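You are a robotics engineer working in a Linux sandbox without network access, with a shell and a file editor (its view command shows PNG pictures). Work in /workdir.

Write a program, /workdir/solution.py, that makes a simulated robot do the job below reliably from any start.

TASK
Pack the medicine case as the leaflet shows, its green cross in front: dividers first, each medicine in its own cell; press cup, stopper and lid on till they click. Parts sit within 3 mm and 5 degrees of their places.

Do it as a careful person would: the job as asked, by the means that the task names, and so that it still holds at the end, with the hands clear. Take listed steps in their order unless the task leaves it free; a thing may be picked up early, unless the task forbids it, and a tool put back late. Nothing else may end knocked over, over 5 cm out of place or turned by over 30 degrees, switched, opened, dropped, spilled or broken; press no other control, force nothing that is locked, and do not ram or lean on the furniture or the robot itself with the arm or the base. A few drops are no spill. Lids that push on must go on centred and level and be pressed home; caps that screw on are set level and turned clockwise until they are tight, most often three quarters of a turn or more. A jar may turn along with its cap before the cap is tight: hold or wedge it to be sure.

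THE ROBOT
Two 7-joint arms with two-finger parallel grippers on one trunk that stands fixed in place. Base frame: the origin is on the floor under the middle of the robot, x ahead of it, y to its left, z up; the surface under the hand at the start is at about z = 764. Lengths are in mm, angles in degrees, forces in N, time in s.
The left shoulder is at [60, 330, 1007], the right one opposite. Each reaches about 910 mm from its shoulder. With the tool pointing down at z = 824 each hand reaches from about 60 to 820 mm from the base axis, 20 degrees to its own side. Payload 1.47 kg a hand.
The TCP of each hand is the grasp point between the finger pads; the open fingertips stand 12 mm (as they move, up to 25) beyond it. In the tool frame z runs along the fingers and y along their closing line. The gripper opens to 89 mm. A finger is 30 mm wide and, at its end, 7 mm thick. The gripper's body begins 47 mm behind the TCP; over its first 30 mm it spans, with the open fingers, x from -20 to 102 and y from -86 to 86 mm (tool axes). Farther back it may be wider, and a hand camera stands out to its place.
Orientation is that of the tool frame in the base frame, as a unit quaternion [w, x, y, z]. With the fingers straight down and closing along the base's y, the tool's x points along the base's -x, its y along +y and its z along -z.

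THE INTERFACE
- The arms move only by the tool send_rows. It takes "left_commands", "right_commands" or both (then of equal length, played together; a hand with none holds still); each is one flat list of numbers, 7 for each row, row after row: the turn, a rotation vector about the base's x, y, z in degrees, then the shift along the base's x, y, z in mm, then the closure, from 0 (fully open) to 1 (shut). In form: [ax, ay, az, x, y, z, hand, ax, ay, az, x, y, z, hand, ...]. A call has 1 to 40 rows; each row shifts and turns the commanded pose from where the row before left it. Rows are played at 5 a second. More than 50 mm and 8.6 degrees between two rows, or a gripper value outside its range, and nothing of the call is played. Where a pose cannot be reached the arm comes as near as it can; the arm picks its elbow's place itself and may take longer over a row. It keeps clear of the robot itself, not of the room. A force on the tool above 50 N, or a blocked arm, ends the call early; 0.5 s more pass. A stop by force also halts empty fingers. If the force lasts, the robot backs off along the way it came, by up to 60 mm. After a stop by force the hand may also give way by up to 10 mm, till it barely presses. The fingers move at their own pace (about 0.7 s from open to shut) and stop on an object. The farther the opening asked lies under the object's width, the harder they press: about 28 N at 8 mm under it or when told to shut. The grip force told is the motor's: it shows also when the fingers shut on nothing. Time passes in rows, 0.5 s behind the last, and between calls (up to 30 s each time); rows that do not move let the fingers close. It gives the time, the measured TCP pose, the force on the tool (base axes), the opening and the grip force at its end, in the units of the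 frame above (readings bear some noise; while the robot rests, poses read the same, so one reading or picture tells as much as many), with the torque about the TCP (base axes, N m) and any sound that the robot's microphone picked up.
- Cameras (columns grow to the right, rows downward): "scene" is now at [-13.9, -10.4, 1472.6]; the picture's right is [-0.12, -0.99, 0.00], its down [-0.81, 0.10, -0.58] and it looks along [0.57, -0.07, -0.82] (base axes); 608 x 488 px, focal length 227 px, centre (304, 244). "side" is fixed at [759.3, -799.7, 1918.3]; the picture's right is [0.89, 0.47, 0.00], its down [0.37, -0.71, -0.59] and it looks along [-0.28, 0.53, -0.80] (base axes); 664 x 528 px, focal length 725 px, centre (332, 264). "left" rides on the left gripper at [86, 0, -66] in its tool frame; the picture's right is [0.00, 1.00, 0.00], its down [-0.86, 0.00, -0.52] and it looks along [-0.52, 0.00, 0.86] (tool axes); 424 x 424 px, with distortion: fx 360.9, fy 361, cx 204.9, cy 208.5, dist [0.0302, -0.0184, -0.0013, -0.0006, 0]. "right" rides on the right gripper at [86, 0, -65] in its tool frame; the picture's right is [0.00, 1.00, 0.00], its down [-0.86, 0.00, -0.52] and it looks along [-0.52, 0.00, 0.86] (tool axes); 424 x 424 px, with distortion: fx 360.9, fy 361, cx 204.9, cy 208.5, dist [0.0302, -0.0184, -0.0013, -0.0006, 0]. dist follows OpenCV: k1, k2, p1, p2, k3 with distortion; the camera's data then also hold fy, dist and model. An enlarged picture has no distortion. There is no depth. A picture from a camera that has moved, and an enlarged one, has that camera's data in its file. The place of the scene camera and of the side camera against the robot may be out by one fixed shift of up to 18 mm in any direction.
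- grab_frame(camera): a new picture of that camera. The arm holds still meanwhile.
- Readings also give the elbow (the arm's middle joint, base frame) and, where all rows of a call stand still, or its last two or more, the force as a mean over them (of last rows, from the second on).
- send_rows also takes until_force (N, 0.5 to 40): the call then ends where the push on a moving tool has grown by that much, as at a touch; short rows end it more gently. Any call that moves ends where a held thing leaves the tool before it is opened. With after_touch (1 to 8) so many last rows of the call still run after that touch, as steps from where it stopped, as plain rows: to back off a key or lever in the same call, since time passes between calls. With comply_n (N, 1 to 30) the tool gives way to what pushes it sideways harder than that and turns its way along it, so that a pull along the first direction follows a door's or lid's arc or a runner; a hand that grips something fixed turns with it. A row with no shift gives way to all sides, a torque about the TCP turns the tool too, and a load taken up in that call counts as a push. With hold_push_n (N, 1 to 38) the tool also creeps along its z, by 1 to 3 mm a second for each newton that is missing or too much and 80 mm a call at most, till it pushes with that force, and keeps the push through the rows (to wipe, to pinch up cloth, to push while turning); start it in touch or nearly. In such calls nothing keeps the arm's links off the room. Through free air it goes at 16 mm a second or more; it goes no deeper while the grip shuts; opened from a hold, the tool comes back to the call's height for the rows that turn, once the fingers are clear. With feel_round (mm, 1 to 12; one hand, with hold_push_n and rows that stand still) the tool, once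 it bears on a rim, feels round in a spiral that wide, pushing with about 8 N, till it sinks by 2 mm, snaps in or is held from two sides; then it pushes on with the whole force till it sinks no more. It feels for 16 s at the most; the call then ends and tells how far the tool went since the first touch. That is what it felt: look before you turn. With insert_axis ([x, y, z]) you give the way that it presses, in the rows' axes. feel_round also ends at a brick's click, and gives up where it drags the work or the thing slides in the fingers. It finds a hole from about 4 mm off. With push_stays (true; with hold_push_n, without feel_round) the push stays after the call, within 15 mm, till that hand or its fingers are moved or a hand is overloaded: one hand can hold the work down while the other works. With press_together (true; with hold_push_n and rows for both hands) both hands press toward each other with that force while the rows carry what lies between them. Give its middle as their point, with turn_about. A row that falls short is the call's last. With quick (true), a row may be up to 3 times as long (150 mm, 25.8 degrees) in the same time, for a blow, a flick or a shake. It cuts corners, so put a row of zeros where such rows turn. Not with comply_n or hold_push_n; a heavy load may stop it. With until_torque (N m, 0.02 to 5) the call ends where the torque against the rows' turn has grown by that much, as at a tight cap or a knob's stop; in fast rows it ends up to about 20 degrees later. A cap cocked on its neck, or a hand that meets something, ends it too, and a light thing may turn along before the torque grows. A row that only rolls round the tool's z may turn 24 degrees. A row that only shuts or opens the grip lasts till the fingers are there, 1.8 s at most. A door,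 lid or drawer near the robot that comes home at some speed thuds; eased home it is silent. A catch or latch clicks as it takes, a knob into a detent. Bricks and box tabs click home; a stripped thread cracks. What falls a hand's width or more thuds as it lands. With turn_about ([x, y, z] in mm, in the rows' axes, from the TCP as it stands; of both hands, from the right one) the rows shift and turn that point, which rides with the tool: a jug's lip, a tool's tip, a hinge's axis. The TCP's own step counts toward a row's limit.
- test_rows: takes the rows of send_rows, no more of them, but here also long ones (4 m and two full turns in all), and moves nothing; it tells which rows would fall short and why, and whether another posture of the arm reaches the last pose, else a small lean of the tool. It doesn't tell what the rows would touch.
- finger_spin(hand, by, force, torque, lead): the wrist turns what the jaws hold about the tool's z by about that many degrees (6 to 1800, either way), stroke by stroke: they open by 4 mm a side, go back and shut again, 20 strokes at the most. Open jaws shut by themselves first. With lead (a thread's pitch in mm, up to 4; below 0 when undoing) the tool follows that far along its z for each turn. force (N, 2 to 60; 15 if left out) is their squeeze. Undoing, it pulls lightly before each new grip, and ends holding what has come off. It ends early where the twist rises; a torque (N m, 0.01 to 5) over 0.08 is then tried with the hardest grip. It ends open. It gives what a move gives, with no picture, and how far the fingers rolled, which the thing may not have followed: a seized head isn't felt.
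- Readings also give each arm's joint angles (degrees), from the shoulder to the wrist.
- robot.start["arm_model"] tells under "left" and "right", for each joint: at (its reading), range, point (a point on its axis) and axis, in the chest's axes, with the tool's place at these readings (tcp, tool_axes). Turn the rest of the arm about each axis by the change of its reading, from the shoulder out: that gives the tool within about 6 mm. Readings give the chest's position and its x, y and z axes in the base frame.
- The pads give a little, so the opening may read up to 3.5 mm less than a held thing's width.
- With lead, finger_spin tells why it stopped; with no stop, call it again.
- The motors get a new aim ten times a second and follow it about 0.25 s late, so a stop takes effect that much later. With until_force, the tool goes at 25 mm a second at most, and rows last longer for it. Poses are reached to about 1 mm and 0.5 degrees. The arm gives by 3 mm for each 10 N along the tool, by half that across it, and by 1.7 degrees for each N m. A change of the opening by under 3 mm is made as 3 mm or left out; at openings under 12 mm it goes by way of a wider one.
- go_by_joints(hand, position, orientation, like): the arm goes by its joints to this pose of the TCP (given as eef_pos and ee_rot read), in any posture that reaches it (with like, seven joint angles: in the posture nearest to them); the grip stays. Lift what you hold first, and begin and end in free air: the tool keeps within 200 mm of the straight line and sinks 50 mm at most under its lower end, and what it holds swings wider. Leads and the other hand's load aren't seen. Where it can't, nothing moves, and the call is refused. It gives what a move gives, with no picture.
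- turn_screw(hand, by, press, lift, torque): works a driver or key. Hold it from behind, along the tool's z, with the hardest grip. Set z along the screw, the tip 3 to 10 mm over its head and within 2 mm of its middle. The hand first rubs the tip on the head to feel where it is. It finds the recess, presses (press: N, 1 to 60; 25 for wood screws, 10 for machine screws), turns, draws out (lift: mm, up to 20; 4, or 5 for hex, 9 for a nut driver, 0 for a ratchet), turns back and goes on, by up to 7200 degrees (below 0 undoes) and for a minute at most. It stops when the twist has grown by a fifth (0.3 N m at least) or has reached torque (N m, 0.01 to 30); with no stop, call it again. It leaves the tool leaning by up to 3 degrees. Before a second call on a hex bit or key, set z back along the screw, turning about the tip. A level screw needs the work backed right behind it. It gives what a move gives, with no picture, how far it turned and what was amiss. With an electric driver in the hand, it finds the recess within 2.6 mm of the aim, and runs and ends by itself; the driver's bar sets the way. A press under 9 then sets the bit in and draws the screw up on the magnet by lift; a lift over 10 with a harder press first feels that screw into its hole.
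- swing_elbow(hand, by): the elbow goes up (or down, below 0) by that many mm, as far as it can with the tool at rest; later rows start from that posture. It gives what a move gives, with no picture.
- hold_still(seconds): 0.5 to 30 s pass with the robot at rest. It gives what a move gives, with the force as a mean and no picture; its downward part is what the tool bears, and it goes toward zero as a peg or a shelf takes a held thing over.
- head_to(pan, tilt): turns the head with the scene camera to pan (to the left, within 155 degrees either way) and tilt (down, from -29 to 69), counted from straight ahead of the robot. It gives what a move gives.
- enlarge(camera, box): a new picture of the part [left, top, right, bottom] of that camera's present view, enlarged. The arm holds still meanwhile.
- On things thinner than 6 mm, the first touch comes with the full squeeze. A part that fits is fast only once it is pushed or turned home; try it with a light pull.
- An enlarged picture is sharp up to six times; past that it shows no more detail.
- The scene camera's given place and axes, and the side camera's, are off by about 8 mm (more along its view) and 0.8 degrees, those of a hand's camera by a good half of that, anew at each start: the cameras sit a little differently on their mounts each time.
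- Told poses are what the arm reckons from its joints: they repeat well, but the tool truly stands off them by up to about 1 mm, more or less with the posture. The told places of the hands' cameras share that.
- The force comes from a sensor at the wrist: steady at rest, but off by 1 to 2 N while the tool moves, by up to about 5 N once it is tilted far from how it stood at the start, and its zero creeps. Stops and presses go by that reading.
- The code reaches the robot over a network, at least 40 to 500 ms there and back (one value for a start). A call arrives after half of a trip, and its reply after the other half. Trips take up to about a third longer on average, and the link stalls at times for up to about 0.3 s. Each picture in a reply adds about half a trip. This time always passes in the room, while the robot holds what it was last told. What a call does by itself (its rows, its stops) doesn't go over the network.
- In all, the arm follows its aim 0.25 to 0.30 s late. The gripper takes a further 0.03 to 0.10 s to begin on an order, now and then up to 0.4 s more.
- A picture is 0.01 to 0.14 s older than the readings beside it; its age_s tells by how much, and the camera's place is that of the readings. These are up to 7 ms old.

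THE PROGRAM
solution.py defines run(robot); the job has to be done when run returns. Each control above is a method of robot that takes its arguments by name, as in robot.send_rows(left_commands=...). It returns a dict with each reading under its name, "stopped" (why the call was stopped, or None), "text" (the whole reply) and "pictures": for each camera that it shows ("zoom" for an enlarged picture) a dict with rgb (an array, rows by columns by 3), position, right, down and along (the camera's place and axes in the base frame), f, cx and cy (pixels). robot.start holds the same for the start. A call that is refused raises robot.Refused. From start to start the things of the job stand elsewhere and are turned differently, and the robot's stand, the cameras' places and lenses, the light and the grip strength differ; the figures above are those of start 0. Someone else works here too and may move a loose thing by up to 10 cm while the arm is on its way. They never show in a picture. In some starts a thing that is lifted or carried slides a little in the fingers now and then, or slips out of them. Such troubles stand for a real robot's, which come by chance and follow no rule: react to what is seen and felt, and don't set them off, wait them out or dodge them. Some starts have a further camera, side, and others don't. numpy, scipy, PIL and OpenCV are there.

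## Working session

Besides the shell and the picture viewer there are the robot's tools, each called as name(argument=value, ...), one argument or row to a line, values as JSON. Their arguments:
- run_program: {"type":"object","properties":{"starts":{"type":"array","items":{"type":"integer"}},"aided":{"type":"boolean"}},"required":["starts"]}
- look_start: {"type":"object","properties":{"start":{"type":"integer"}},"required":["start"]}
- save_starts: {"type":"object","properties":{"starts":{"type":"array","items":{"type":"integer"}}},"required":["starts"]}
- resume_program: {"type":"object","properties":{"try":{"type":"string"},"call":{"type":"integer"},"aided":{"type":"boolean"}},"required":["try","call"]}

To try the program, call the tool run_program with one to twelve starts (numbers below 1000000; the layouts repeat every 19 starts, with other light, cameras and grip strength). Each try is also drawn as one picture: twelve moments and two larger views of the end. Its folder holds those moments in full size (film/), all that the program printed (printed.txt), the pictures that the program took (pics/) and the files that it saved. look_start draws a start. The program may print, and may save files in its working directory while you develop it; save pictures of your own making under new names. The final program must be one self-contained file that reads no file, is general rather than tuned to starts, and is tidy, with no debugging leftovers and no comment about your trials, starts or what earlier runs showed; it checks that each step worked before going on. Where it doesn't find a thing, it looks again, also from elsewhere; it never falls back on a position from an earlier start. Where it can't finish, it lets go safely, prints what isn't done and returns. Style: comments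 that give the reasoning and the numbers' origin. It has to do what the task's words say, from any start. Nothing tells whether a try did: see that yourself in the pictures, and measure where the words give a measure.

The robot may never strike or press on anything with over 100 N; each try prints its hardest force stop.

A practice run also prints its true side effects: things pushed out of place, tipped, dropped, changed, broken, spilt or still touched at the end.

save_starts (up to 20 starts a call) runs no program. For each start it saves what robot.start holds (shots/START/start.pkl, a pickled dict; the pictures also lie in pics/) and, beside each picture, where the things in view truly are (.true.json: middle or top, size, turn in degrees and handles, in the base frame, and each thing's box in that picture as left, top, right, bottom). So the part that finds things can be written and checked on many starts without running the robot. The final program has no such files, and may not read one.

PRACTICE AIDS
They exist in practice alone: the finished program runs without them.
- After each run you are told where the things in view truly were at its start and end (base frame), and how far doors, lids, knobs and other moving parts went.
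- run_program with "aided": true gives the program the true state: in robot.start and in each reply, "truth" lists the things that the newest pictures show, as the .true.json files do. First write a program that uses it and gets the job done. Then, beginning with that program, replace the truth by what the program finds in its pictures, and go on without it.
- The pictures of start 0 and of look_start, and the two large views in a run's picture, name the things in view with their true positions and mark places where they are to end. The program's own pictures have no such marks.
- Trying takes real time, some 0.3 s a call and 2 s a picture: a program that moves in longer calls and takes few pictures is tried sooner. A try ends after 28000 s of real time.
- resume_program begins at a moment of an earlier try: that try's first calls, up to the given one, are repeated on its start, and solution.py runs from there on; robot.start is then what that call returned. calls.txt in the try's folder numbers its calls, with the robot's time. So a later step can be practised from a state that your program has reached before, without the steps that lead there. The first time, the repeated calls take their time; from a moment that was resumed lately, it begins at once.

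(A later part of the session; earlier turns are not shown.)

View /workdir/v/a.png

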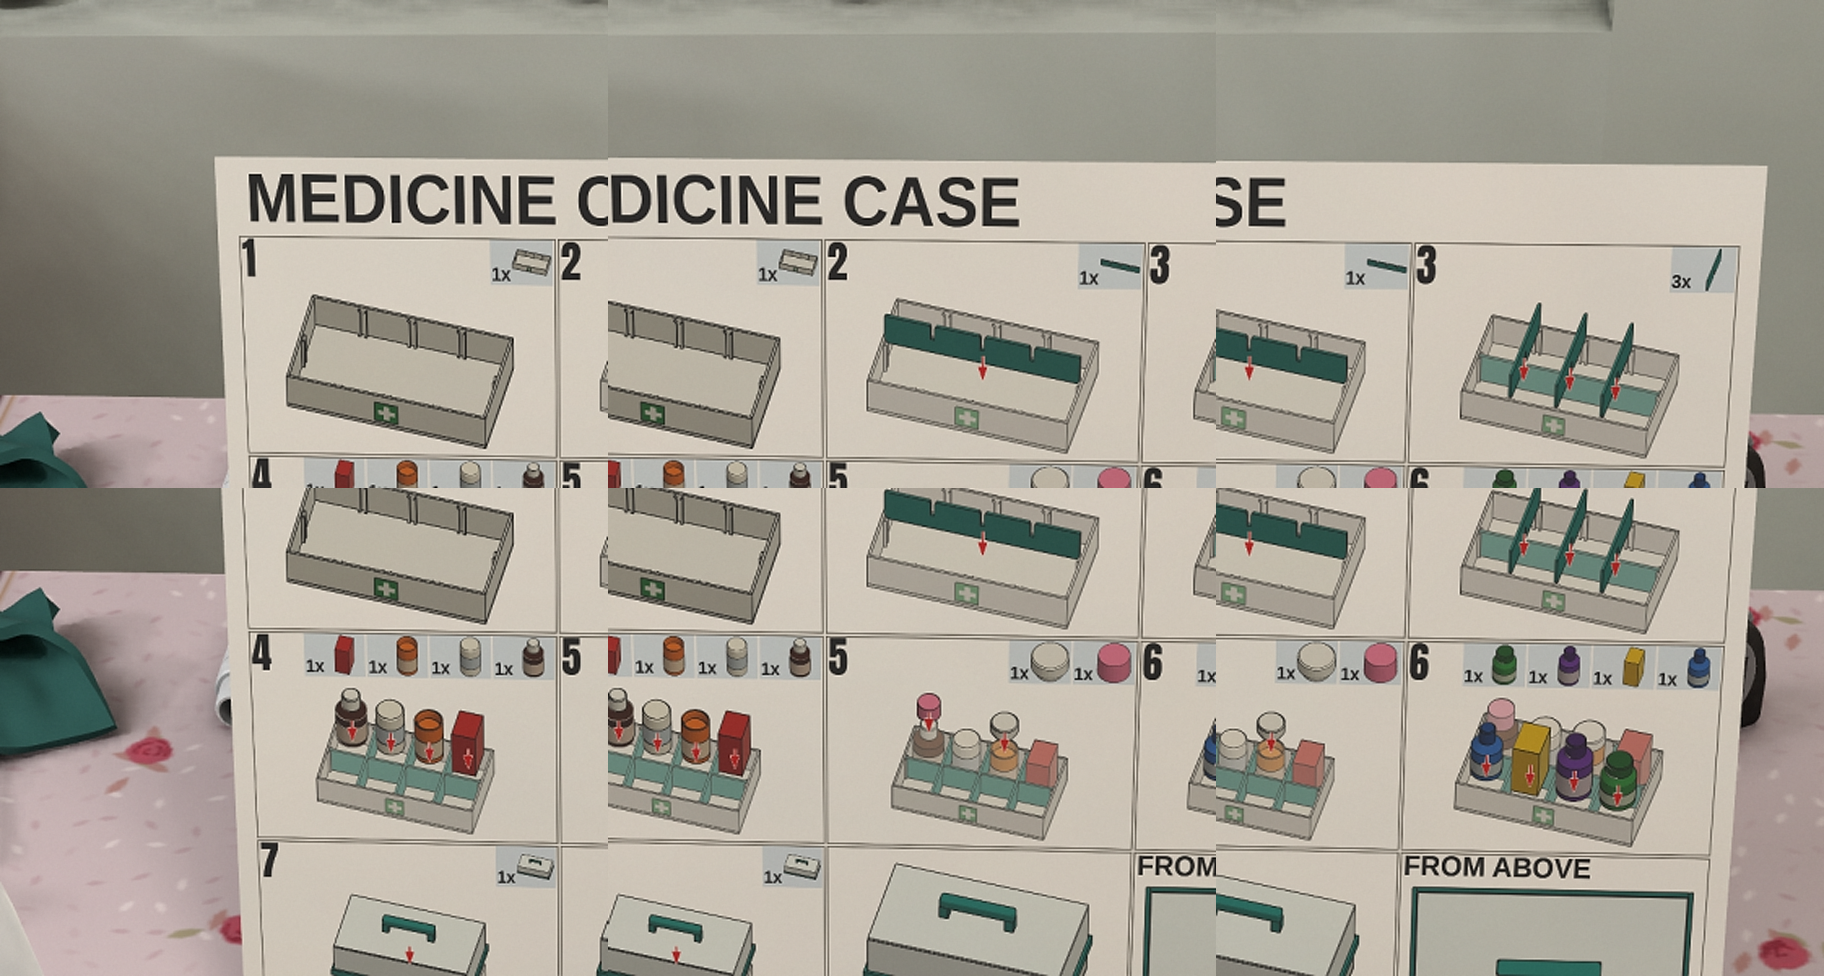

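View /workdir/runs/003_start3/film.png

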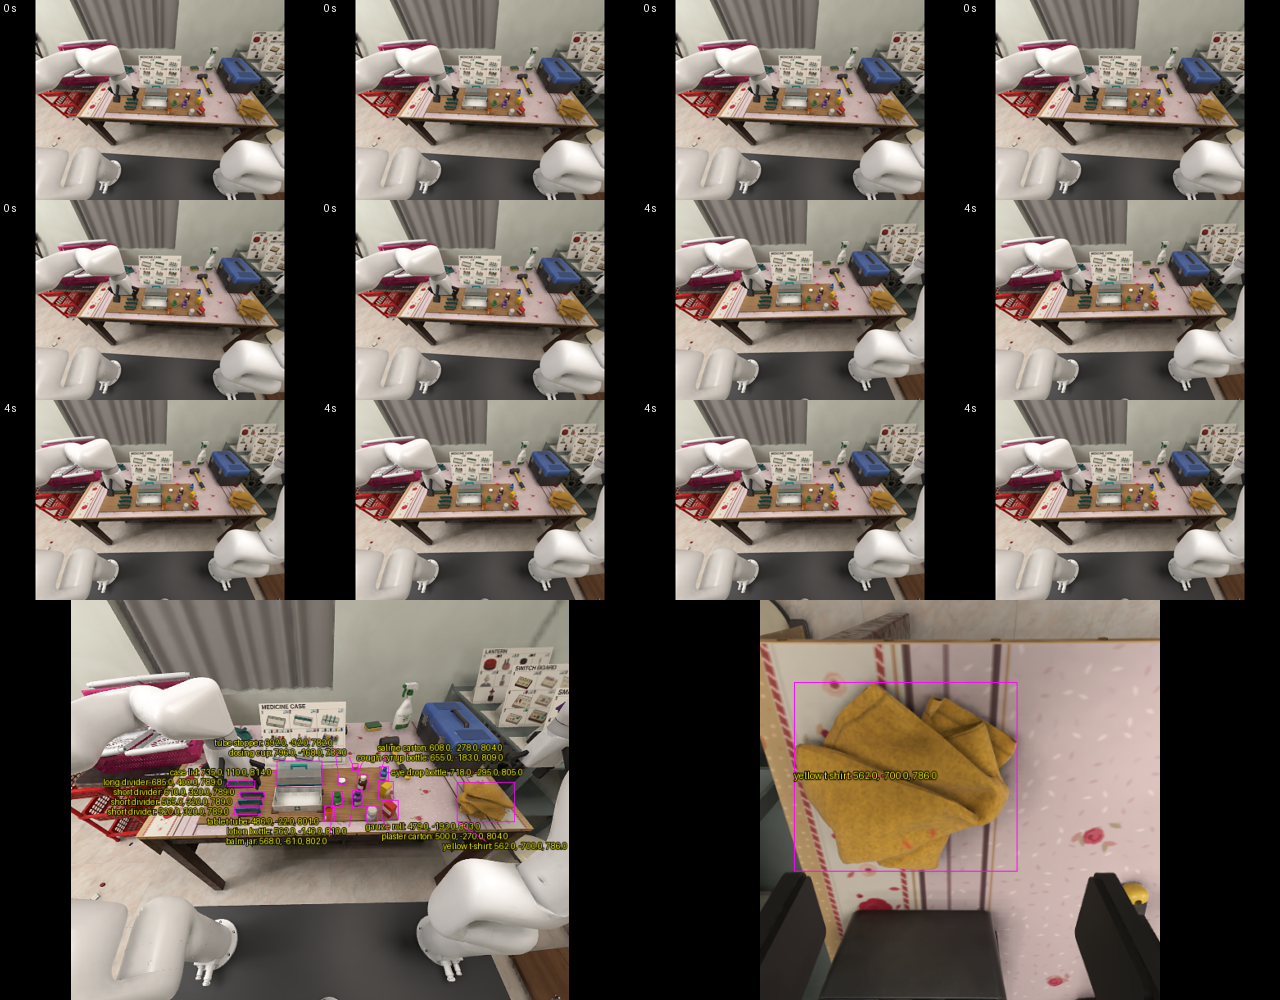

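```bash
cd /workdir; cat > devlib.py <<'E'
import numpy as np, pickle, math
from scipy.spatial.transform import Rotation as Rot
def Rz(a): return Rot.from_euler('z',a,degrees=True).as_matrix()
def Ry(a): return Rot.from_euler('y',a,degrees=True).as_matrix()
def Rx(a): return Rot.from_euler('x',a,degrees=True).as_matrix()
DOWN=np.diag([1.,-1,-1])   # camera on the far side
def tool(yaw,tilt=0): return Rz(yaw)@Ry(-tilt)@DOWN
CAM=np.array([86,0,-66.])
def q2R(q): return Rot.from_quat([q[1],q[2],q[3],q[0]]).as_matrix()
def R2q(R):
    q=Rot.from_matrix(R).as_quat(); return [q[3],q[0],q[1],q[2]]
class B:
    def __init__(s,robot):
        s.robot=robot; s.r=robot.start; s.g={'left':0,'right':0}; s.log=[]
    def pose(s,h): return np.array(s.r[h+'_eef_pos']),q2R(s.r[h+'_ee_rot'])
    def say(s,h,tag=''):
        r=s.r
        print(tag,'t',r['t'],r[h+'_eef_pos'],r[h+'_ee_rot'],'F',r[h+'_wrist_force'],'T',r[h+'_wrist_torque'],'w',r[h+'_gripper_width'],r[h+'_gripper_force'],'q',r[h+'_joint angles'],r['stopped'],{k:v for k,v in r.items() if not k.startswith(('left_','right_','chest','head','text','pictures','truth','stopped','arm_model','left joints','right joints')) and k!='t'})
    def rows(s,h,rows,**kw):
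        s.r=s.robot.send_rows(**{h+'_commands':[float(x) for r in rows for x in r]},**kw); return s.r
    def move(s,h,p,R=None,g=None,step=40,ang=8,**kw):
        p0,R0=s.pose(h)
        if R is None: R=R0
        if g is not None: s.g[h]=g
        d=np.array(p,float)-p0; w=Rot.from_matrix(R@R0.T).as_rotvec(degrees=True)
        n=int(max(1,math.ceil(np.linalg.norm(d)/step),math.ceil(np.linalg.norm(w)/ang)))
        row=[*(w/n),*(d/n),s.g[h]]
        while n>0:
            s.rows(h,[row]*min(n,40),**kw); n-=40
            if s.r['stopped']: break
        return s.r
    def grip(s,h,width):
        s.g[h]=float(np.clip(1-width/89,0,1)); return s.rows(h,[[0]*6+[s.g[h]]])
    def joints(s,h,p,R,**kw):
        s.r=s.robot.go_by_joints(hand=h,position=[float(x) for x in p],orientation=[float(x) for x in R2q(R)],**kw); return s.r
    def pic(s,c,tag=''):
        r=s.robot.grab_frame(camera=c); p=r['pictures'][c]; s.keep(tag,c,p,r); return p
    def zoom(s,c,box,tag=''):
        r=s.robot.enlarge(camera=c,box=[int(b) for b in box]); p=r['pictures']['zoom']; s.keep(tag,c,p,r); return p
    def keep(s,tag,c,p,r):
        s.log.append(dict(tag=tag,cam=c,pic=p,truth=r.get('truth'),read={k:v for k,v in s.r.items() if k not in('pictures','text','truth')}))
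    def save(s): pickle.dump(s.log,open('log.pkl','wb'))
    def look(s,h,target,dist,yaw,tilt):
        R=tool(yaw,tilt); ax=R@np.array([-0.518,0,0.8555])
        return s.move(h,np.array(target)-ax*dist-R@CAM,R)
def proj(p,X):
    d=np.array(X,float)-p['position']
    return p['cx']+p['f']*(d@p['right'])/(d@p['along']), p['cy']+p['f']*(d@p['down'])/(d@p['along'])
E
cat > solution.py <<'E'
import sys; sys.path.insert(0,'/workdir')
from devlib import *
def run(robot):
    b=B(robot)
    T={t['name']:np.array(t['centre']) for t in robot.start['truth']}
    C=T['medicine case']
    b.move('right',[350,-450,1100]); b.say('right')
    h='left'
    b.look(h,C,260,180,31); b.say(h); p=b.pic(h,'case top')
    for off in ([0,100,15],[0,-100,15],[53,0,15],[-53,0,15],[53,100,15]):
        u,v=proj(p,C+off); b.zoom(h,[u-45,v-45,u+45,v+45],'case'+str(off))
    b.look(h,C,220,180,-5); b.say(h); p=b.pic(h,'case obl')
    for off in ([0,100,5],[53,0,5],[-56,0,0]):
        u,v=proj(p,C+off); b.zoom(h,[u-45,v-45,u+45,v+45],'case'+str(off))
    L=T['long divider']
    b.look(h,L,240,180,-15); b.say(h); p=b.pic(h,'long')
    for off in ([0,90,0],[0,0,0]):
        u,v=proj(p,L+off); b.zoom(h,[u-45,v-45,u+45,v+45],'long'+str(off))
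    S=L+[-165,-80,0]
    b.look(h,S,200,180,-15); b.say(h); p=b.pic(h,'short')
    for off in ([0,45,0],[0,0,0]):
        u,v=proj(p,S+off); b.zoom(h,[u-45,v-45,u+45,v+45],'short'+str(off))
    b.save()
E
```

```text
(no output)
```

run_program(
  starts=[4],
  aided=true,
)

```text
start 4: the program ran to its end; ended at 14 s after 21 calls; force stops 0; side effects: none; picture: runs/004_start4/film.png
truly, at the start (base frame, mm): long divider middle [635.0, 350.0, 789.0], turned -90.0 degrees; short divider middle [470.0, 270.0, 789.0], turned -90.0 degrees; short divider middle [515.0, 270.0, 789.0], turned -90.0 degrees; short divider middle [560.0, 270.0, 789.0], turned -90.0 degrees; cough syrup bottle middle [484.0, -88.0, 809.0], turned 46.0 degrees; gauze roll middle [614.0, -178.0, 803.0], turned -145.0 degrees; tablet tube middle [428.0, -283.0, 801.0], turned 115.0 degrees; plaster carton middle [438.0, -171.0, 804.0], turned -92.0 degrees; eye drop bottle middle [495.0, -245.0, 805.0], turned -90.0 degrees; saline carton middle [559.0, -113.0, 804.0], turned -4.0 degrees; lotion bottle middle [557.0, -264.0, 810.0], turned -65.0 degrees; balm jar middle [495.0, -175.0, 802.0], turned -90.0 degrees; dosing cup middle [686.0, -217.0, 782.0], turned 52.0 degrees; tube stopper middle [688.0, -286.0, 782.0], turned -91.0 degrees; case lid middle [685.0, 60.0, 814.0], turned -90.0 degrees; medicine case middle [530.0, 60.0, 792.0], turned -90.0 degrees
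truly, at the end (base frame, mm): long divider middle [635.0, 350.0, 789.0], turned -90.0 degrees; short divider middle [470.0, 270.0, 789.0], turned -90.0 degrees; short divider middle [515.0, 270.0, 789.0], turned -90.0 degrees; short divider middle [560.0, 270.0, 789.0], turned -90.0 degrees; cough syrup bottle middle [484.0, -88.0, 809.0], turned 46.0 degrees; gauze roll middle [614.0, -178.0, 803.0], turned -145.0 degrees; tablet tube middle [428.0, -283.0, 801.0], turned 115.0 degrees; plaster carton middle [438.0, -171.0, 804.0], turned -92.0 degrees; eye drop bottle middle [495.0, -245.0, 805.0], turned -90.0 degrees; saline carton middle [559.0, -113.0, 804.0], turned -4.0 degrees; lotion bottle middle [557.0, -264.0, 810.0], turned -65.0 degrees; balm jar middle [495.0, -175.0, 802.0], turned -90.0 degrees; dosing cup middle [686.0, -217.0, 782.0], turned 52.0 degrees; tube stopper middle [688.0, -286.0, 782.0], turned -91.0 degrees; case lid middle [685.0, 60.0, 814.0], turned -90.0 degrees; medicine case middle [530.0, 60.0, 792.0], turned -90.0 degrees
 t 2.0 [349.7, -450.5, 1099.6] [0.001, 0.0, 1.0, 0.002] F [-0.1, 0.1, 0.2] T [-0.01, -0.01, 0.01] w 88.7 0.1 q [58.7, -58.8, -42.9, 120.4, -37.2, 106.0, -159.0] None {}
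 t 4.4 [565.4, 61.4, 954.1] [-0.261, 0.0, 0.965, -0.001] F [-0.1, -0.6, 0.7] T [0.05, -0.04, -0.05] w 88.7 0.1 q [28.8, 60.7, -25.6, 27.8, 32.4, 122.5, -159.6] None {'left hand out of reach, approached as far as the arm can': 'row 8 (row 8: the arm is stretched; short by 5.0 mm and 0.0 degrees)'}
 t 7.5 [490.9, 60.9, 910.9] [0.042, 0.001, 0.999, 0.002] F [0.0, 0.1, 0.1] T [-0.02, 0.0, 0.01] w 88.7 0.1 q [74.8, 10.7, -43.6, 118.0, 6.1, 50.3, -151.8] None {}
 t 10.9 [562.8, 347.7, 913.4] [0.13, -0.001, 0.992, -0.002] F [0.1, -0.2, 0.1] T [0.03, 0.01, 0.0] w 88.7 0.0 q [95.2, -7.5, -96.9, 130.0, -11.6, 34.6, -173.9] None {}
 t 13.2 [424.5, 271.5, 885.1] [0.132, -0.002, 0.991, -0.001] F [0.0, 0.0, 0.0] T [-0.02, 0.0, -0.01] w 88.7 0.1 q [52.2, -29.0, -44.9, 155.9, -39.6, 36.2, -140.7] None {}
```

```bash
cd /workdir; cat > sheet.py <<'E'
import sys,pickle,cv2,numpy as np
def sheet(ims,cols,out,size=None):
    h=max(i.shape[0] for i in ims); w=max(i.shape[1] for i in ims)
    ims=[cv2.copyMakeBorder(i,0,h-i.shape[0],0,w-i.shape[1],0) for i in ims]
    while len(ims)%cols: ims.append(np.zeros_like(ims[0]))
    s=np.vstack([np.hstack(ims[k:k+cols]) for k in range(0,len(ims),cols)])
    if size: s=cv2.resize(s,None,fx=size,fy=size,interpolation=cv2.INTER_AREA)
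    cv2.imwrite(out,s)
if __name__=='__main__':
    L=pickle.load(open(sys.argv[1]+'/log.pkl','rb'))
    a,b=int(sys.argv[2]),int(sys.argv[3]); cols=int(sys.argv[4])
    ims=[]
    for i,e in list(enumerate(L))[a:b]:
        im=e['pic']['rgb'][:,:,::-1].copy(); cv2.putText(im,f"{i} {e['tag']}",(3,12),0,0.45,(0,255,255),1); ims.append(im)
    sheet(ims,cols,'v/a.png',float(sys.argv[5]) if len(sys.argv)>5 else None)
E
ls runs/004_start4; python3 sheet.py runs/004_start4 0 16 4
```

```text
calls.txt
film
film.png
log.pkl
pics
printed.txt
solution.py
```

View /workdir/v/a.png

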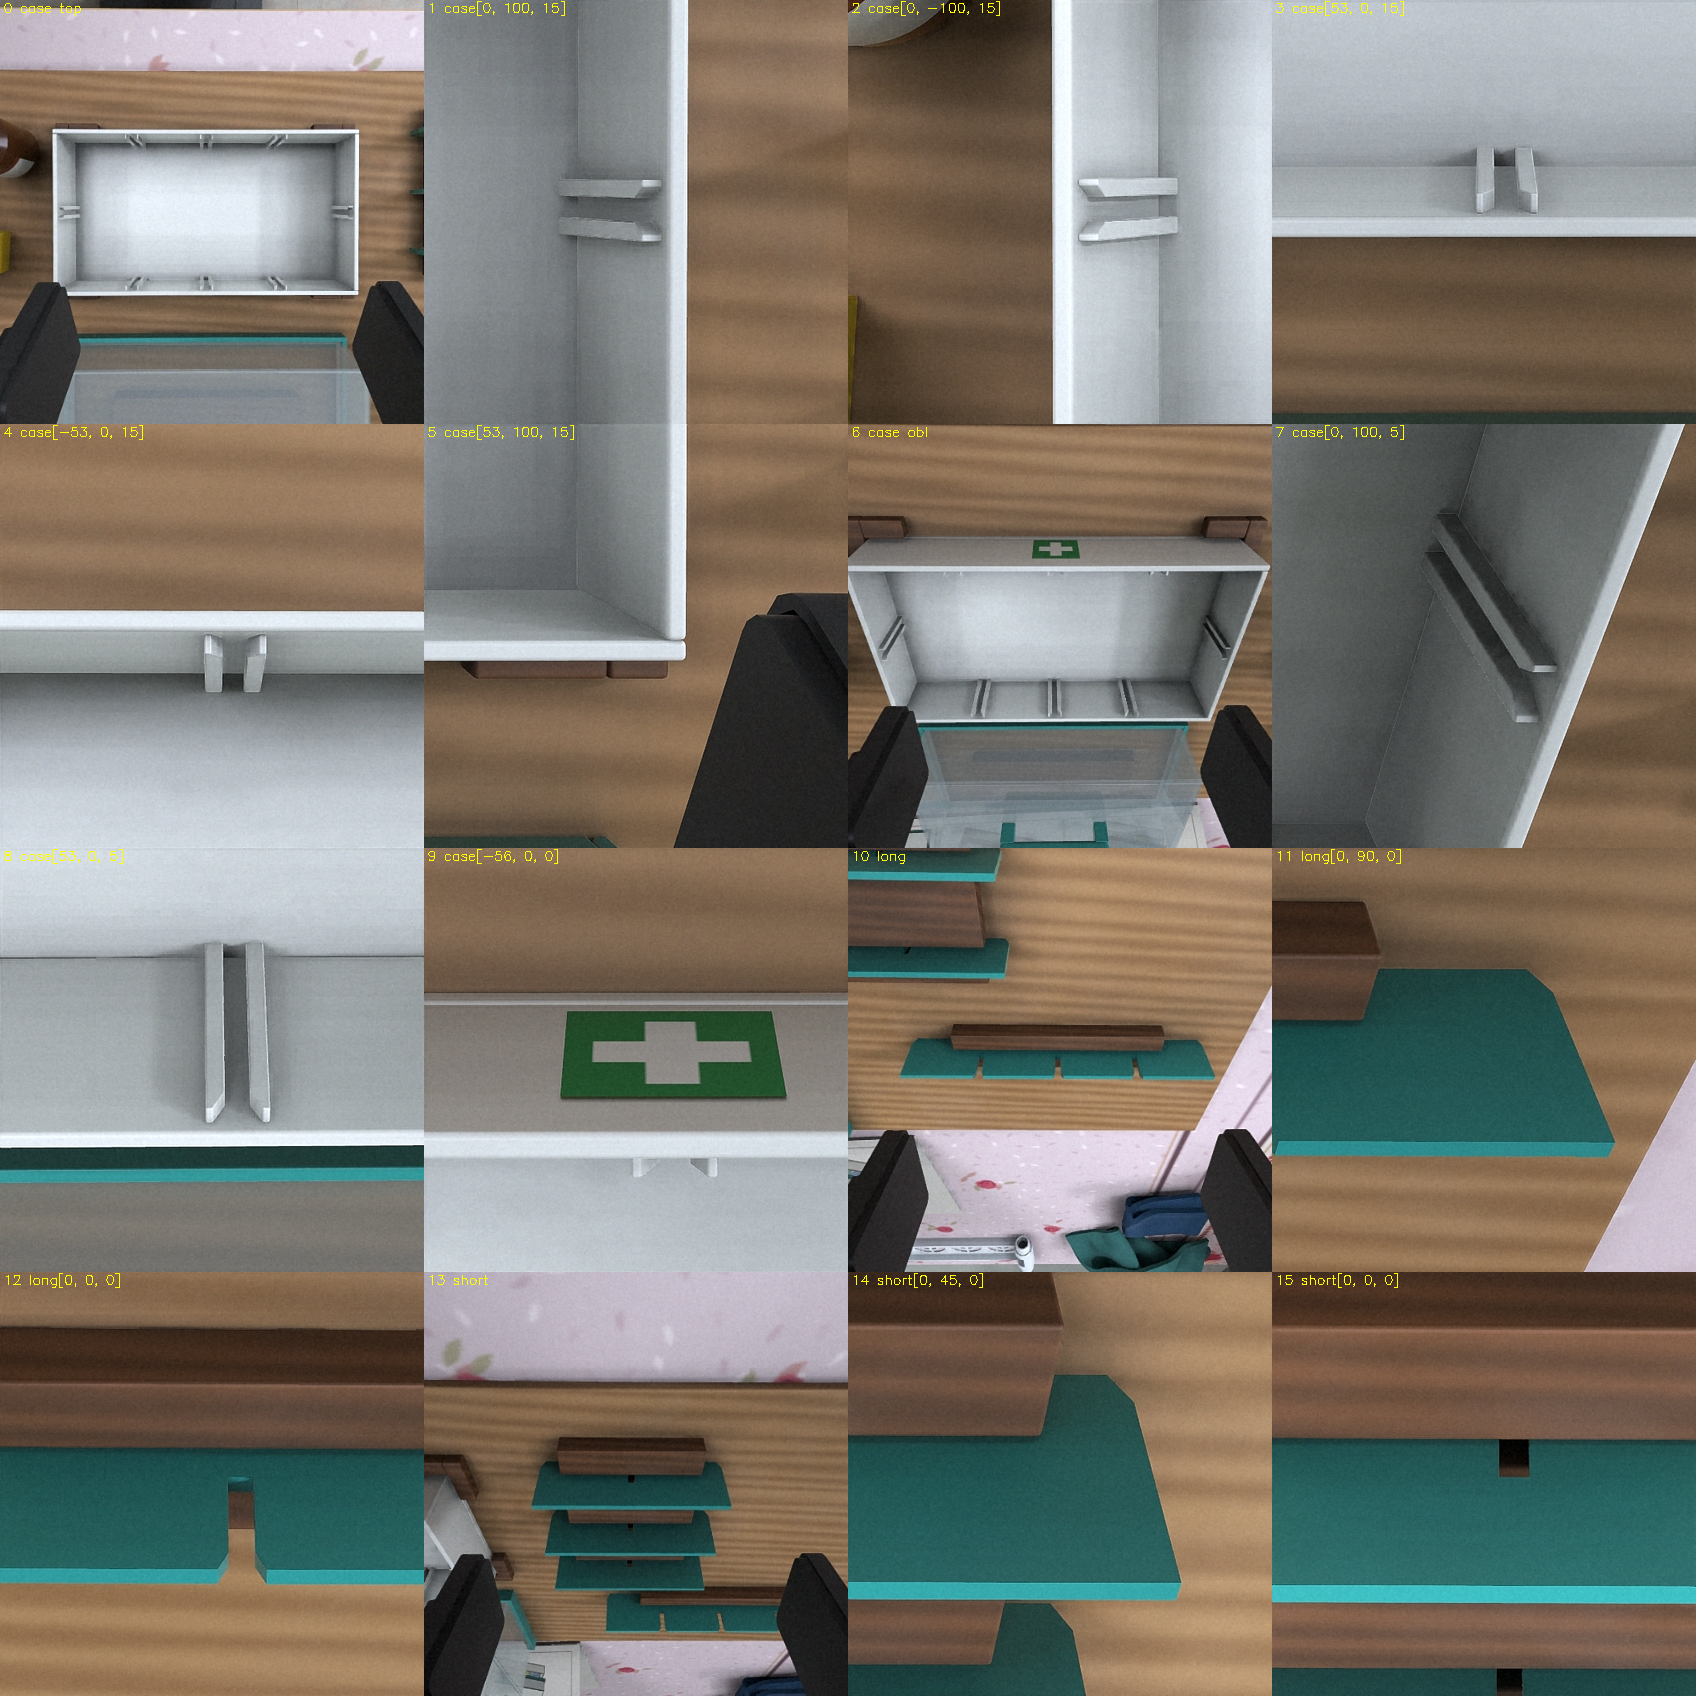

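```bash
cd /workdir; cat > solution.py <<'E'
import sys; sys.path.insert(0,'/workdir')
from devlib import *
def run(robot):
    b=B(robot)
    T={t['name']:np.array(t['centre']) for t in robot.start['truth']}
    h='right'
    b.move('left',[400,400,1100]); 
    b.move(h,[420,-230,960],tool(180,-15)); b.say(h); p=b.pic(h,'all')
    for n in ['cough syrup bottle','gauze roll','tablet tube','plaster carton','eye drop bottle','saline carton','lotion bottle','balm jar','dosing cup','tube stopper']:
        d=np.linalg.norm(T[n]-p['position']); w=max(36,360*50/d)
        u,v=proj(p,T[n]); 
        try: b.zoom(h,[u-w,v-w,u+w,v+w],n)
        except Exception as e: print(n,e)
    b.look(h,(T['dosing cup']+T['tube stopper'])/2,170,180,-25);b.say(h); p=b.pic(h,'cups')
    for n in ['dosing cup','tube stopper']:
        w=55;u,v=proj(p,T[n]);b.zoom(h,[u-w,v-w,u+w,v+w],n)
    b.move(h,[400,-350,1050],tool(180,0))
    h='left'
    L=T['case lid']
    b.look(h,L,260,180,-10);b.say(h); p=b.pic(h,'lid')
    for off in ([0,0,35],[-60,100,-30]):
        w=60;u,v=proj(p,L+off);b.zoom(h,[u-w,v-w,u+w,v+w],'lid')
    b.save()
E
```

```text
(no output)
```

run_program(
  starts=[13],
  aided=true,
)

```text
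start 13: the program crashed; ended at 8 s after 16 calls; force stops 0; side effects: none; picture: runs/005_start13/film.png
truly, at the start (base frame, mm): long divider middle [585.0, 250.0, 789.0], turned -90.0 degrees; short divider middle [420.0, 170.0, 789.0], turned -90.0 degrees; short divider middle [465.0, 170.0, 789.0], turned -90.0 degrees; short divider middle [510.0, 170.0, 789.0], turned -90.0 degrees; cough syrup bottle middle [462.0, -335.0, 809.0], turned 54.0 degrees; gauze roll middle [382.0, -306.0, 803.0], turned -14.0 degrees; tablet tube middle [529.0, -197.0, 801.0], turned 135.0 degrees; plaster carton middle [390.0, -364.0, 804.0], turned -119.0 degrees; eye drop bottle middle [385.0, -177.0, 805.0], turned -65.0 degrees; saline carton middle [461.0, -248.0, 804.0], turned 2.0 degrees; lotion bottle middle [480.0, -421.0, 810.0], turned 112.0 degrees; balm jar middle [448.0, -188.0, 802.0], turned -107.0 degrees; dosing cup middle [594.0, -213.0, 782.0], turned -97.0 degrees; tube stopper middle [767.0, -368.0, 774.0], turned 41.0 degrees; case lid middle [635.0, -40.0, 814.0], turned -90.0 degrees; medicine case middle [480.0, -40.0, 792.0], turned -90.0 degrees
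truly, at the end (base frame, mm): long divider middle [585.0, 250.0, 789.0], turned -90.0 degrees; short divider middle [420.0, 170.0, 789.0], turned -90.0 degrees; short divider middle [465.0, 170.0, 789.0], turned -90.0 degrees; short divider middle [510.0, 170.0, 789.0], turned -90.0 degrees; cough syrup bottle middle [462.0, -335.0, 809.0], turned 54.0 degrees; gauze roll middle [382.0, -306.0, 803.0], turned -14.0 degrees; tablet tube middle [529.0, -197.0, 801.0], turned 135.0 degrees; plaster carton middle [390.0, -364.0, 804.0], turned -119.0 degrees; eye drop bottle middle [385.0, -177.0, 805.0], turned -65.0 degrees; saline carton middle [461.0, -248.0, 804.0], turned 2.0 degrees; lotion bottle middle [480.0, -421.0, 810.0], turned 112.0 degrees; balm jar middle [448.0, -188.0, 802.0], turned -107.0 degrees; dosing cup middle [594.0, -213.0, 782.0], turned -97.0 degrees; tube stopper middle [767.0, -368.0, 774.0], turned 41.0 degrees; case lid middle [635.0, -40.0, 814.0], turned -90.0 degrees; medicine leaflet middle [838.0, -60.0, 897.0], turned -85.0 degrees
 t 3.3 [420.0, -229.6, 960.4] [0.13, 0.001, 0.992, 0.001] F [0.0, 0.1, 0.0] T [-0.01, -0.01, 0.0] w 88.9 0.1 q [68.1, -40.7, -44.6, 146.7, -41.7, 57.4, -130.9] None {}
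cough syrup bottle -25 is not a number from 0 to 424
gauze roll -28 is not a number from 0 to 424
plaster carton -127 is not a number from 0 to 424
eye drop bottle -67 is not a number from 0 to 424
lotion bottle -131 is not a number from 0 to 424
 t 7.4 [645.6, -290.3, 849.2] [0.216, 0.0, 0.976, -0.002] F [-0.1, -0.4, 0.0] T [0.03, -0.01, 0.02] w 88.9 0.1 q [134.4, -30.2, -129.6, 118.9, -57.9, 25.1, -134.3] None {}
Traceback (most recent call last):
  File "solution.py", line 16, in run
    w=55;u,v=proj(p,T[n]);b.zoom(h,[u-w,v-w,u+w,v+w],n)
                          ~~~~~~^^^^^^^^^^^^^^^^^^^^^^^
  File "/workdir/devlib.py", line 39, in zoom
    r=s.robot.enlarge(camera=c,box=[int(b) for b in box]); p=r['pictures']['zoom']; s.keep(tag,c,p,r); return p
Refused: 443 is not a number from 0 to 424
```

```bash
cd /workdir; python3 sheet.py runs/005_start13 0 20 5
```

```text
Traceback (most recent call last):
  File "/workdir/sheet.py", line 10, in <module>
    L=pickle.load(open(sys.argv[1]+'/log.pkl','rb'))
                  ~~~~^^^^^^^^^^^^^^^^^^^^^^^^^^^^^
FileNotFoundError: [Errno 2] No such file or directory: 'runs/005_start13/log.pkl'
```

View /workdir/v/a.png

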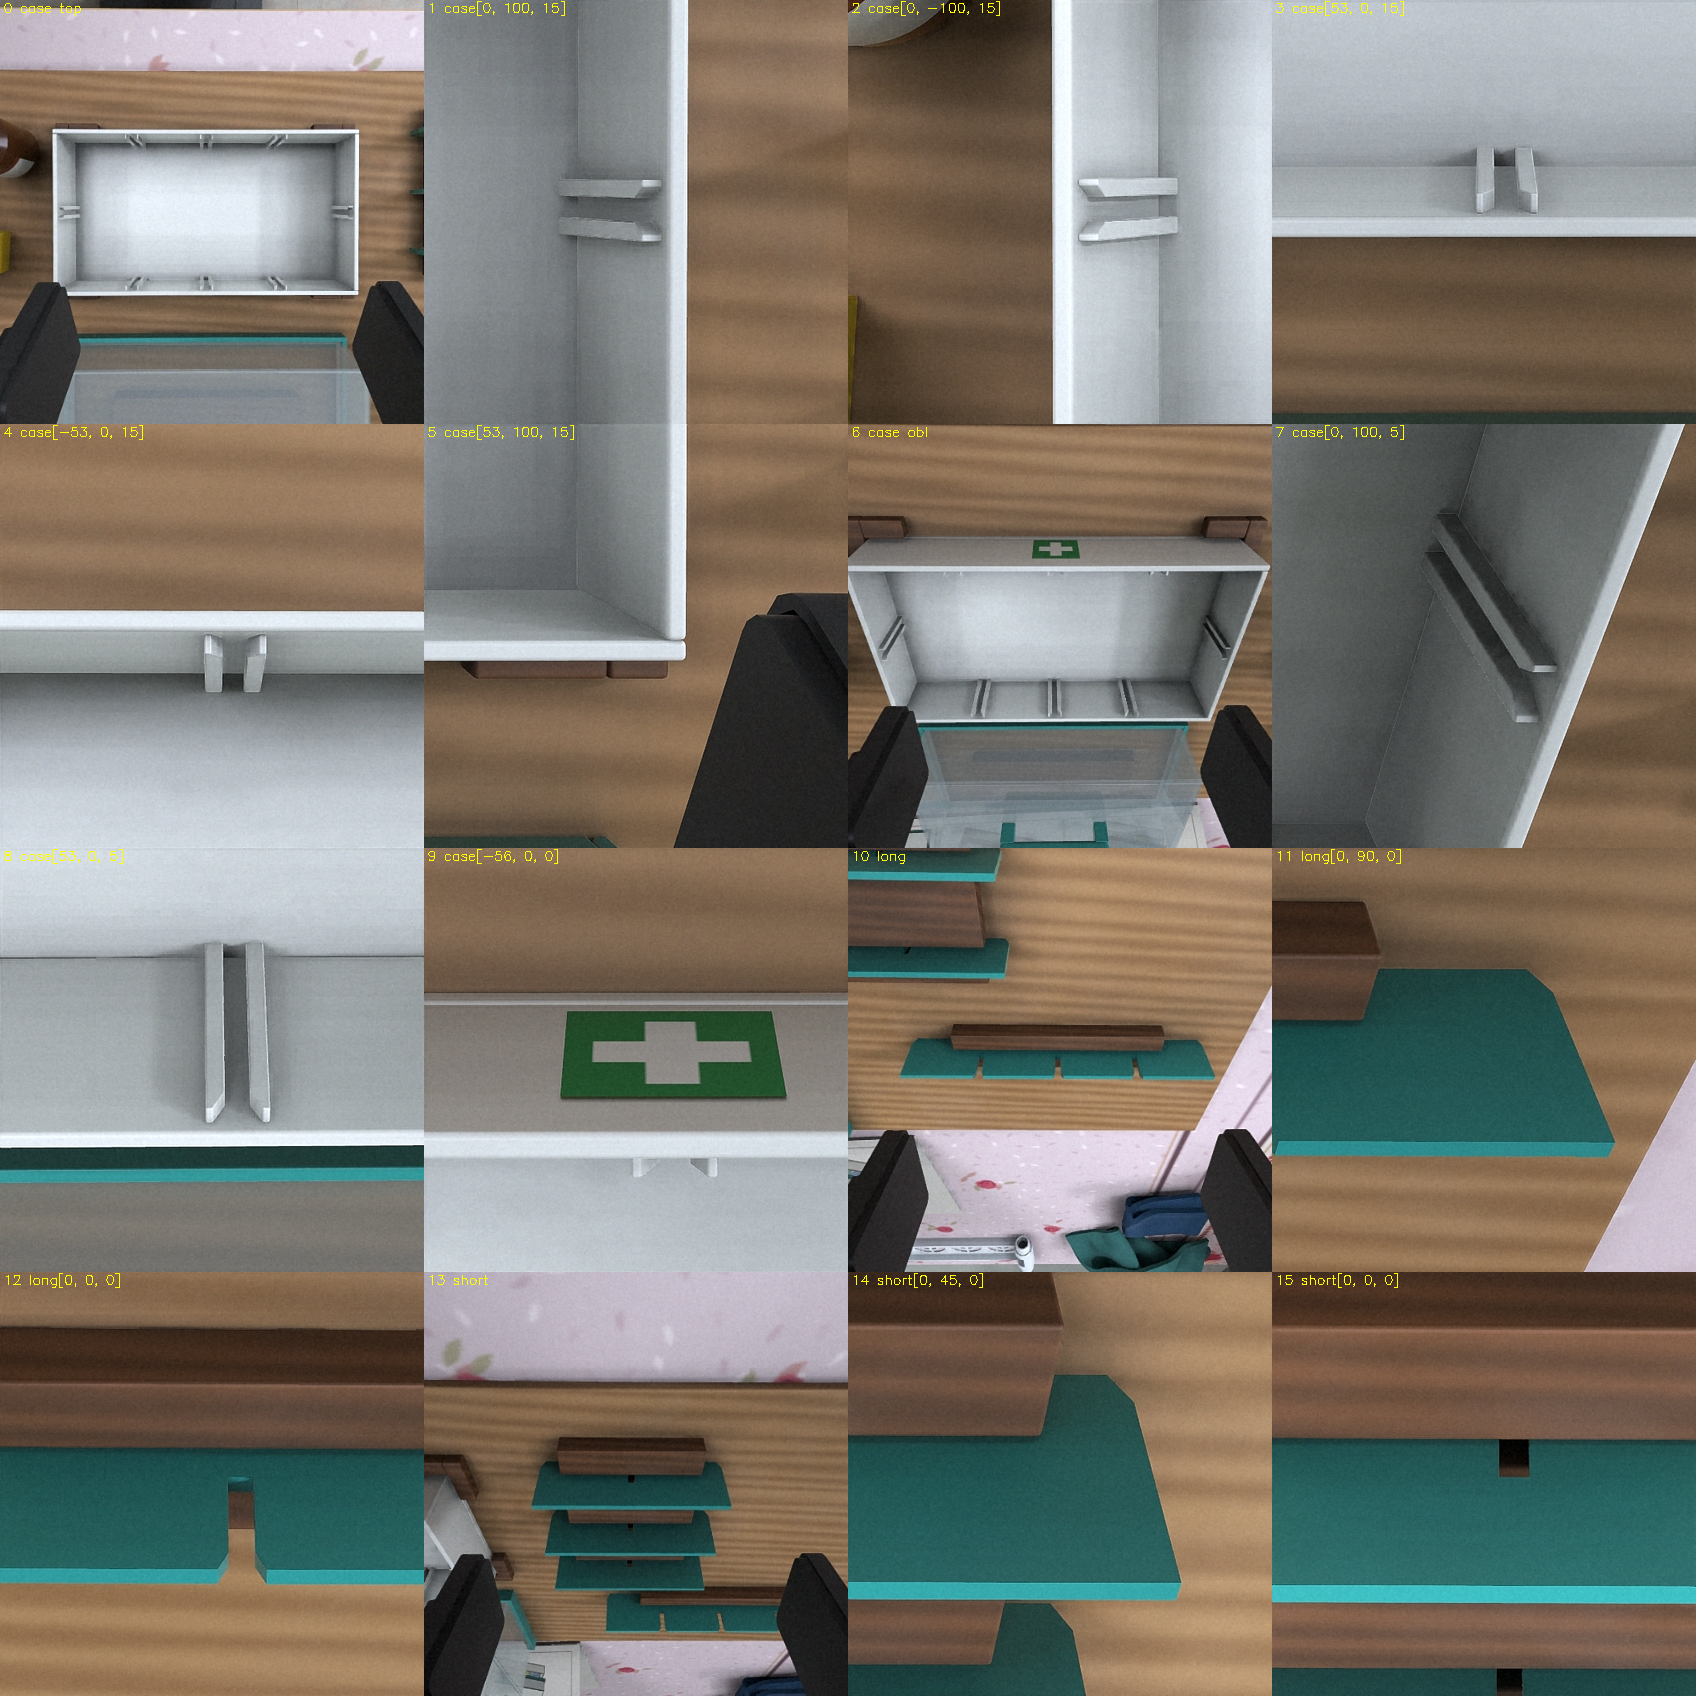

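```bash
cd /workdir; python3 - <<'E'
s=open('devlib.py').read()
s=s.replace("r=s.robot.enlarge(camera=c,box=[int(b) for b in box])","H,W=s.robot.start['pictures'][c]['rgb'].shape[:2]; box=np.array(box,float); box[[0,2]]+=max(0,-box[0])-max(0,box[2]-W); box[[1,3]]+=max(0,-box[1])-max(0,box[3]-H)\n        r=s.robot.enlarge(camera=c,box=[int(b) for b in box])")
s+='''
def campic(b,h):
    p,R=b.pose(h)
    return dict(position=p+R@CAM,right=R@[0,1,0],down=R@[-0.8555,0,-0.518],along=R@[-0.518,0,0.8555],f=361,cx=205,cy=208.5)
def zoom_at(b,h,X,rad,tag=''):
    p=campic(b,h); u,v=proj(p,X); w=max(35,361*rad/np.linalg.norm(X-p['position']))
    return b.zoom(h,[u-w,v-w,u+w,v+w],tag)
'''
open('devlib.py','w').write(s)
E
cat > solution.py <<'E'
import sys; sys.path.insert(0,'/workdir')
from devlib import *
def run(robot):
    b=B(robot)
    T={t['name']:np.array(t['centre']) for t in robot.start['truth']}
    h='right'
    b.move('left',[400,400,1100]); 
    for n in ['cough syrup bottle','gauze roll','tablet tube','plaster carton','eye drop bottle','saline carton','lotion bottle','balm jar','dosing cup','tube stopper']:
        b.look(h,T[n],270,180,-20)
        zoom_at(b,h,T[n],50 if T[n][2]>790 else 25,n)
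    b.move(h,[400,-350,1050],tool(180,0))
    h='left'
    L=T['case lid']
    b.look(h,L,290,180,-10);b.say(h); p=b.pic(h,'lid')
    for off in ([0,0,35],[-60,100,-30]):
        zoom_at(b,h,L+off,45,'lid')
    b.move(h,[450,100,1050],tool(90,0))
    b.move('right',[450,-200,1050],tool(180,0))
    b.pic('left','r'); b.pic('right','l')
    p=robot.start['pictures']['scene']
    u,v=proj(p,[450,100,1100]); b.zoom('scene',[u-60,v-50,u+60,v+50],'lg')
    u,v=proj(p,[450,-200,1100]); b.zoom('scene',[u-60,v-50,u+60,v+50],'rg')
    p=robot.start['pictures']['side']
    u,v=proj(p,[450,100,1100]); b.zoom('side',[u-100,v-80,u+100,v+80],'lg')
    u,v=proj(p,[450,-200,1100]); b.zoom('side',[u-100,v-80,u+100,v+80],'rg')
    b.save()
E
```

```text
(no output)
```

run_program(
  starts=[11],
  aided=true,
)

```text
start 11: the program ran to its end; ended at 43 s after 34 calls; force stops 0; side effects: none; picture: runs/006_start11/film.png
truly, at the start (base frame, mm): long divider middle [535.0, 300.0, 789.0], turned -90.0 degrees; short divider middle [370.0, 220.0, 789.0], turned -90.0 degrees; short divider middle [415.0, 220.0, 789.0], turned -90.0 degrees; short divider middle [460.0, 220.0, 789.0], turned -90.0 degrees; cough syrup bottle middle [588.0, -399.0, 809.0], turned -179.0 degrees; gauze roll middle [331.0, -174.0, 803.0], turned -59.0 degrees; tablet tube middle [492.0, -328.0, 801.0], turned 94.0 degrees; plaster carton middle [331.0, -82.0, 804.0], turned 82.0 degrees; eye drop bottle middle [403.0, -395.0, 805.0], turned 179.0 degrees; saline carton middle [497.0, -227.0, 804.0], turned -77.0 degrees; lotion bottle middle [395.0, -138.0, 810.0], turned 8.0 degrees; balm jar middle [425.0, -236.0, 802.0], turned 34.0 degrees; dosing cup middle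 [578.0, -169.0, 782.0], turned 83.0 degrees; tube stopper middle [699.0, -239.0, 774.0], turned -45.0 degrees; case lid middle [585.0, 10.0, 814.0], turned -90.0 degrees; medicine case middle [430.0, 10.0, 792.0], turned -90.0 degrees
truly, at the end (base frame, mm): long divider middle [535.0, 300.0, 789.0], turned -90.0 degrees; short divider middle [370.0, 220.0, 789.0], turned -90.0 degrees; short divider middle [415.0, 220.0, 789.0], turned -90.0 degrees; short divider middle [460.0, 220.0, 789.0], turned -90.0 degrees; cough syrup bottle middle [588.0, -399.0, 809.0], turned -179.0 degrees; gauze roll middle [331.0, -174.0, 803.0], turned -59.0 degrees; tablet tube middle [492.0, -328.0, 801.0], turned 94.0 degrees; plaster carton middle [331.0, -82.0, 804.0], turned 82.0 degrees; eye drop bottle middle [403.0, -395.0, 805.0], turned 179.0 degrees; saline carton middle [497.0, -227.0, 804.0], turned -77.0 degrees; lotion bottle middle [395.0, -138.0, 810.0], turned 8.0 degrees; balm jar middle [425.0, -236.0, 802.0], turned 34.0 degrees; dosing cup middle [578.0, -169.0, 782.0], turned 83.0 degrees; tube stopper middle [699.0, -239.0, 774.0], turned -45.0 degrees; case lid middle [585.0, 10.0, 814.0], turned -90.0 degrees; medicine case middle [430.0, 10.0, 792.0], turned -90.0 degrees
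truly, parts that move: right tool box catch turns from 0 (shut) to 100 (open) degrees: 0 at the start, 0 to 0 on the way, 0 at the end
 t 33.0 [490.7, 9.6, 983.2] [0.088, -0.002, 0.996, 0.001] F [0.1, -0.1, 0.2] T [0.02, 0.0, 0.01] w 88.9 0.0 q [50.9, 6.6, -12.4, 108.8, -5.9, 57.1, -138.2] None {}
```

```bash
cd /workdir; rm v/a.png; python3 sheet.py runs/006_start11 0 13 5
```

```text
(no output)
```

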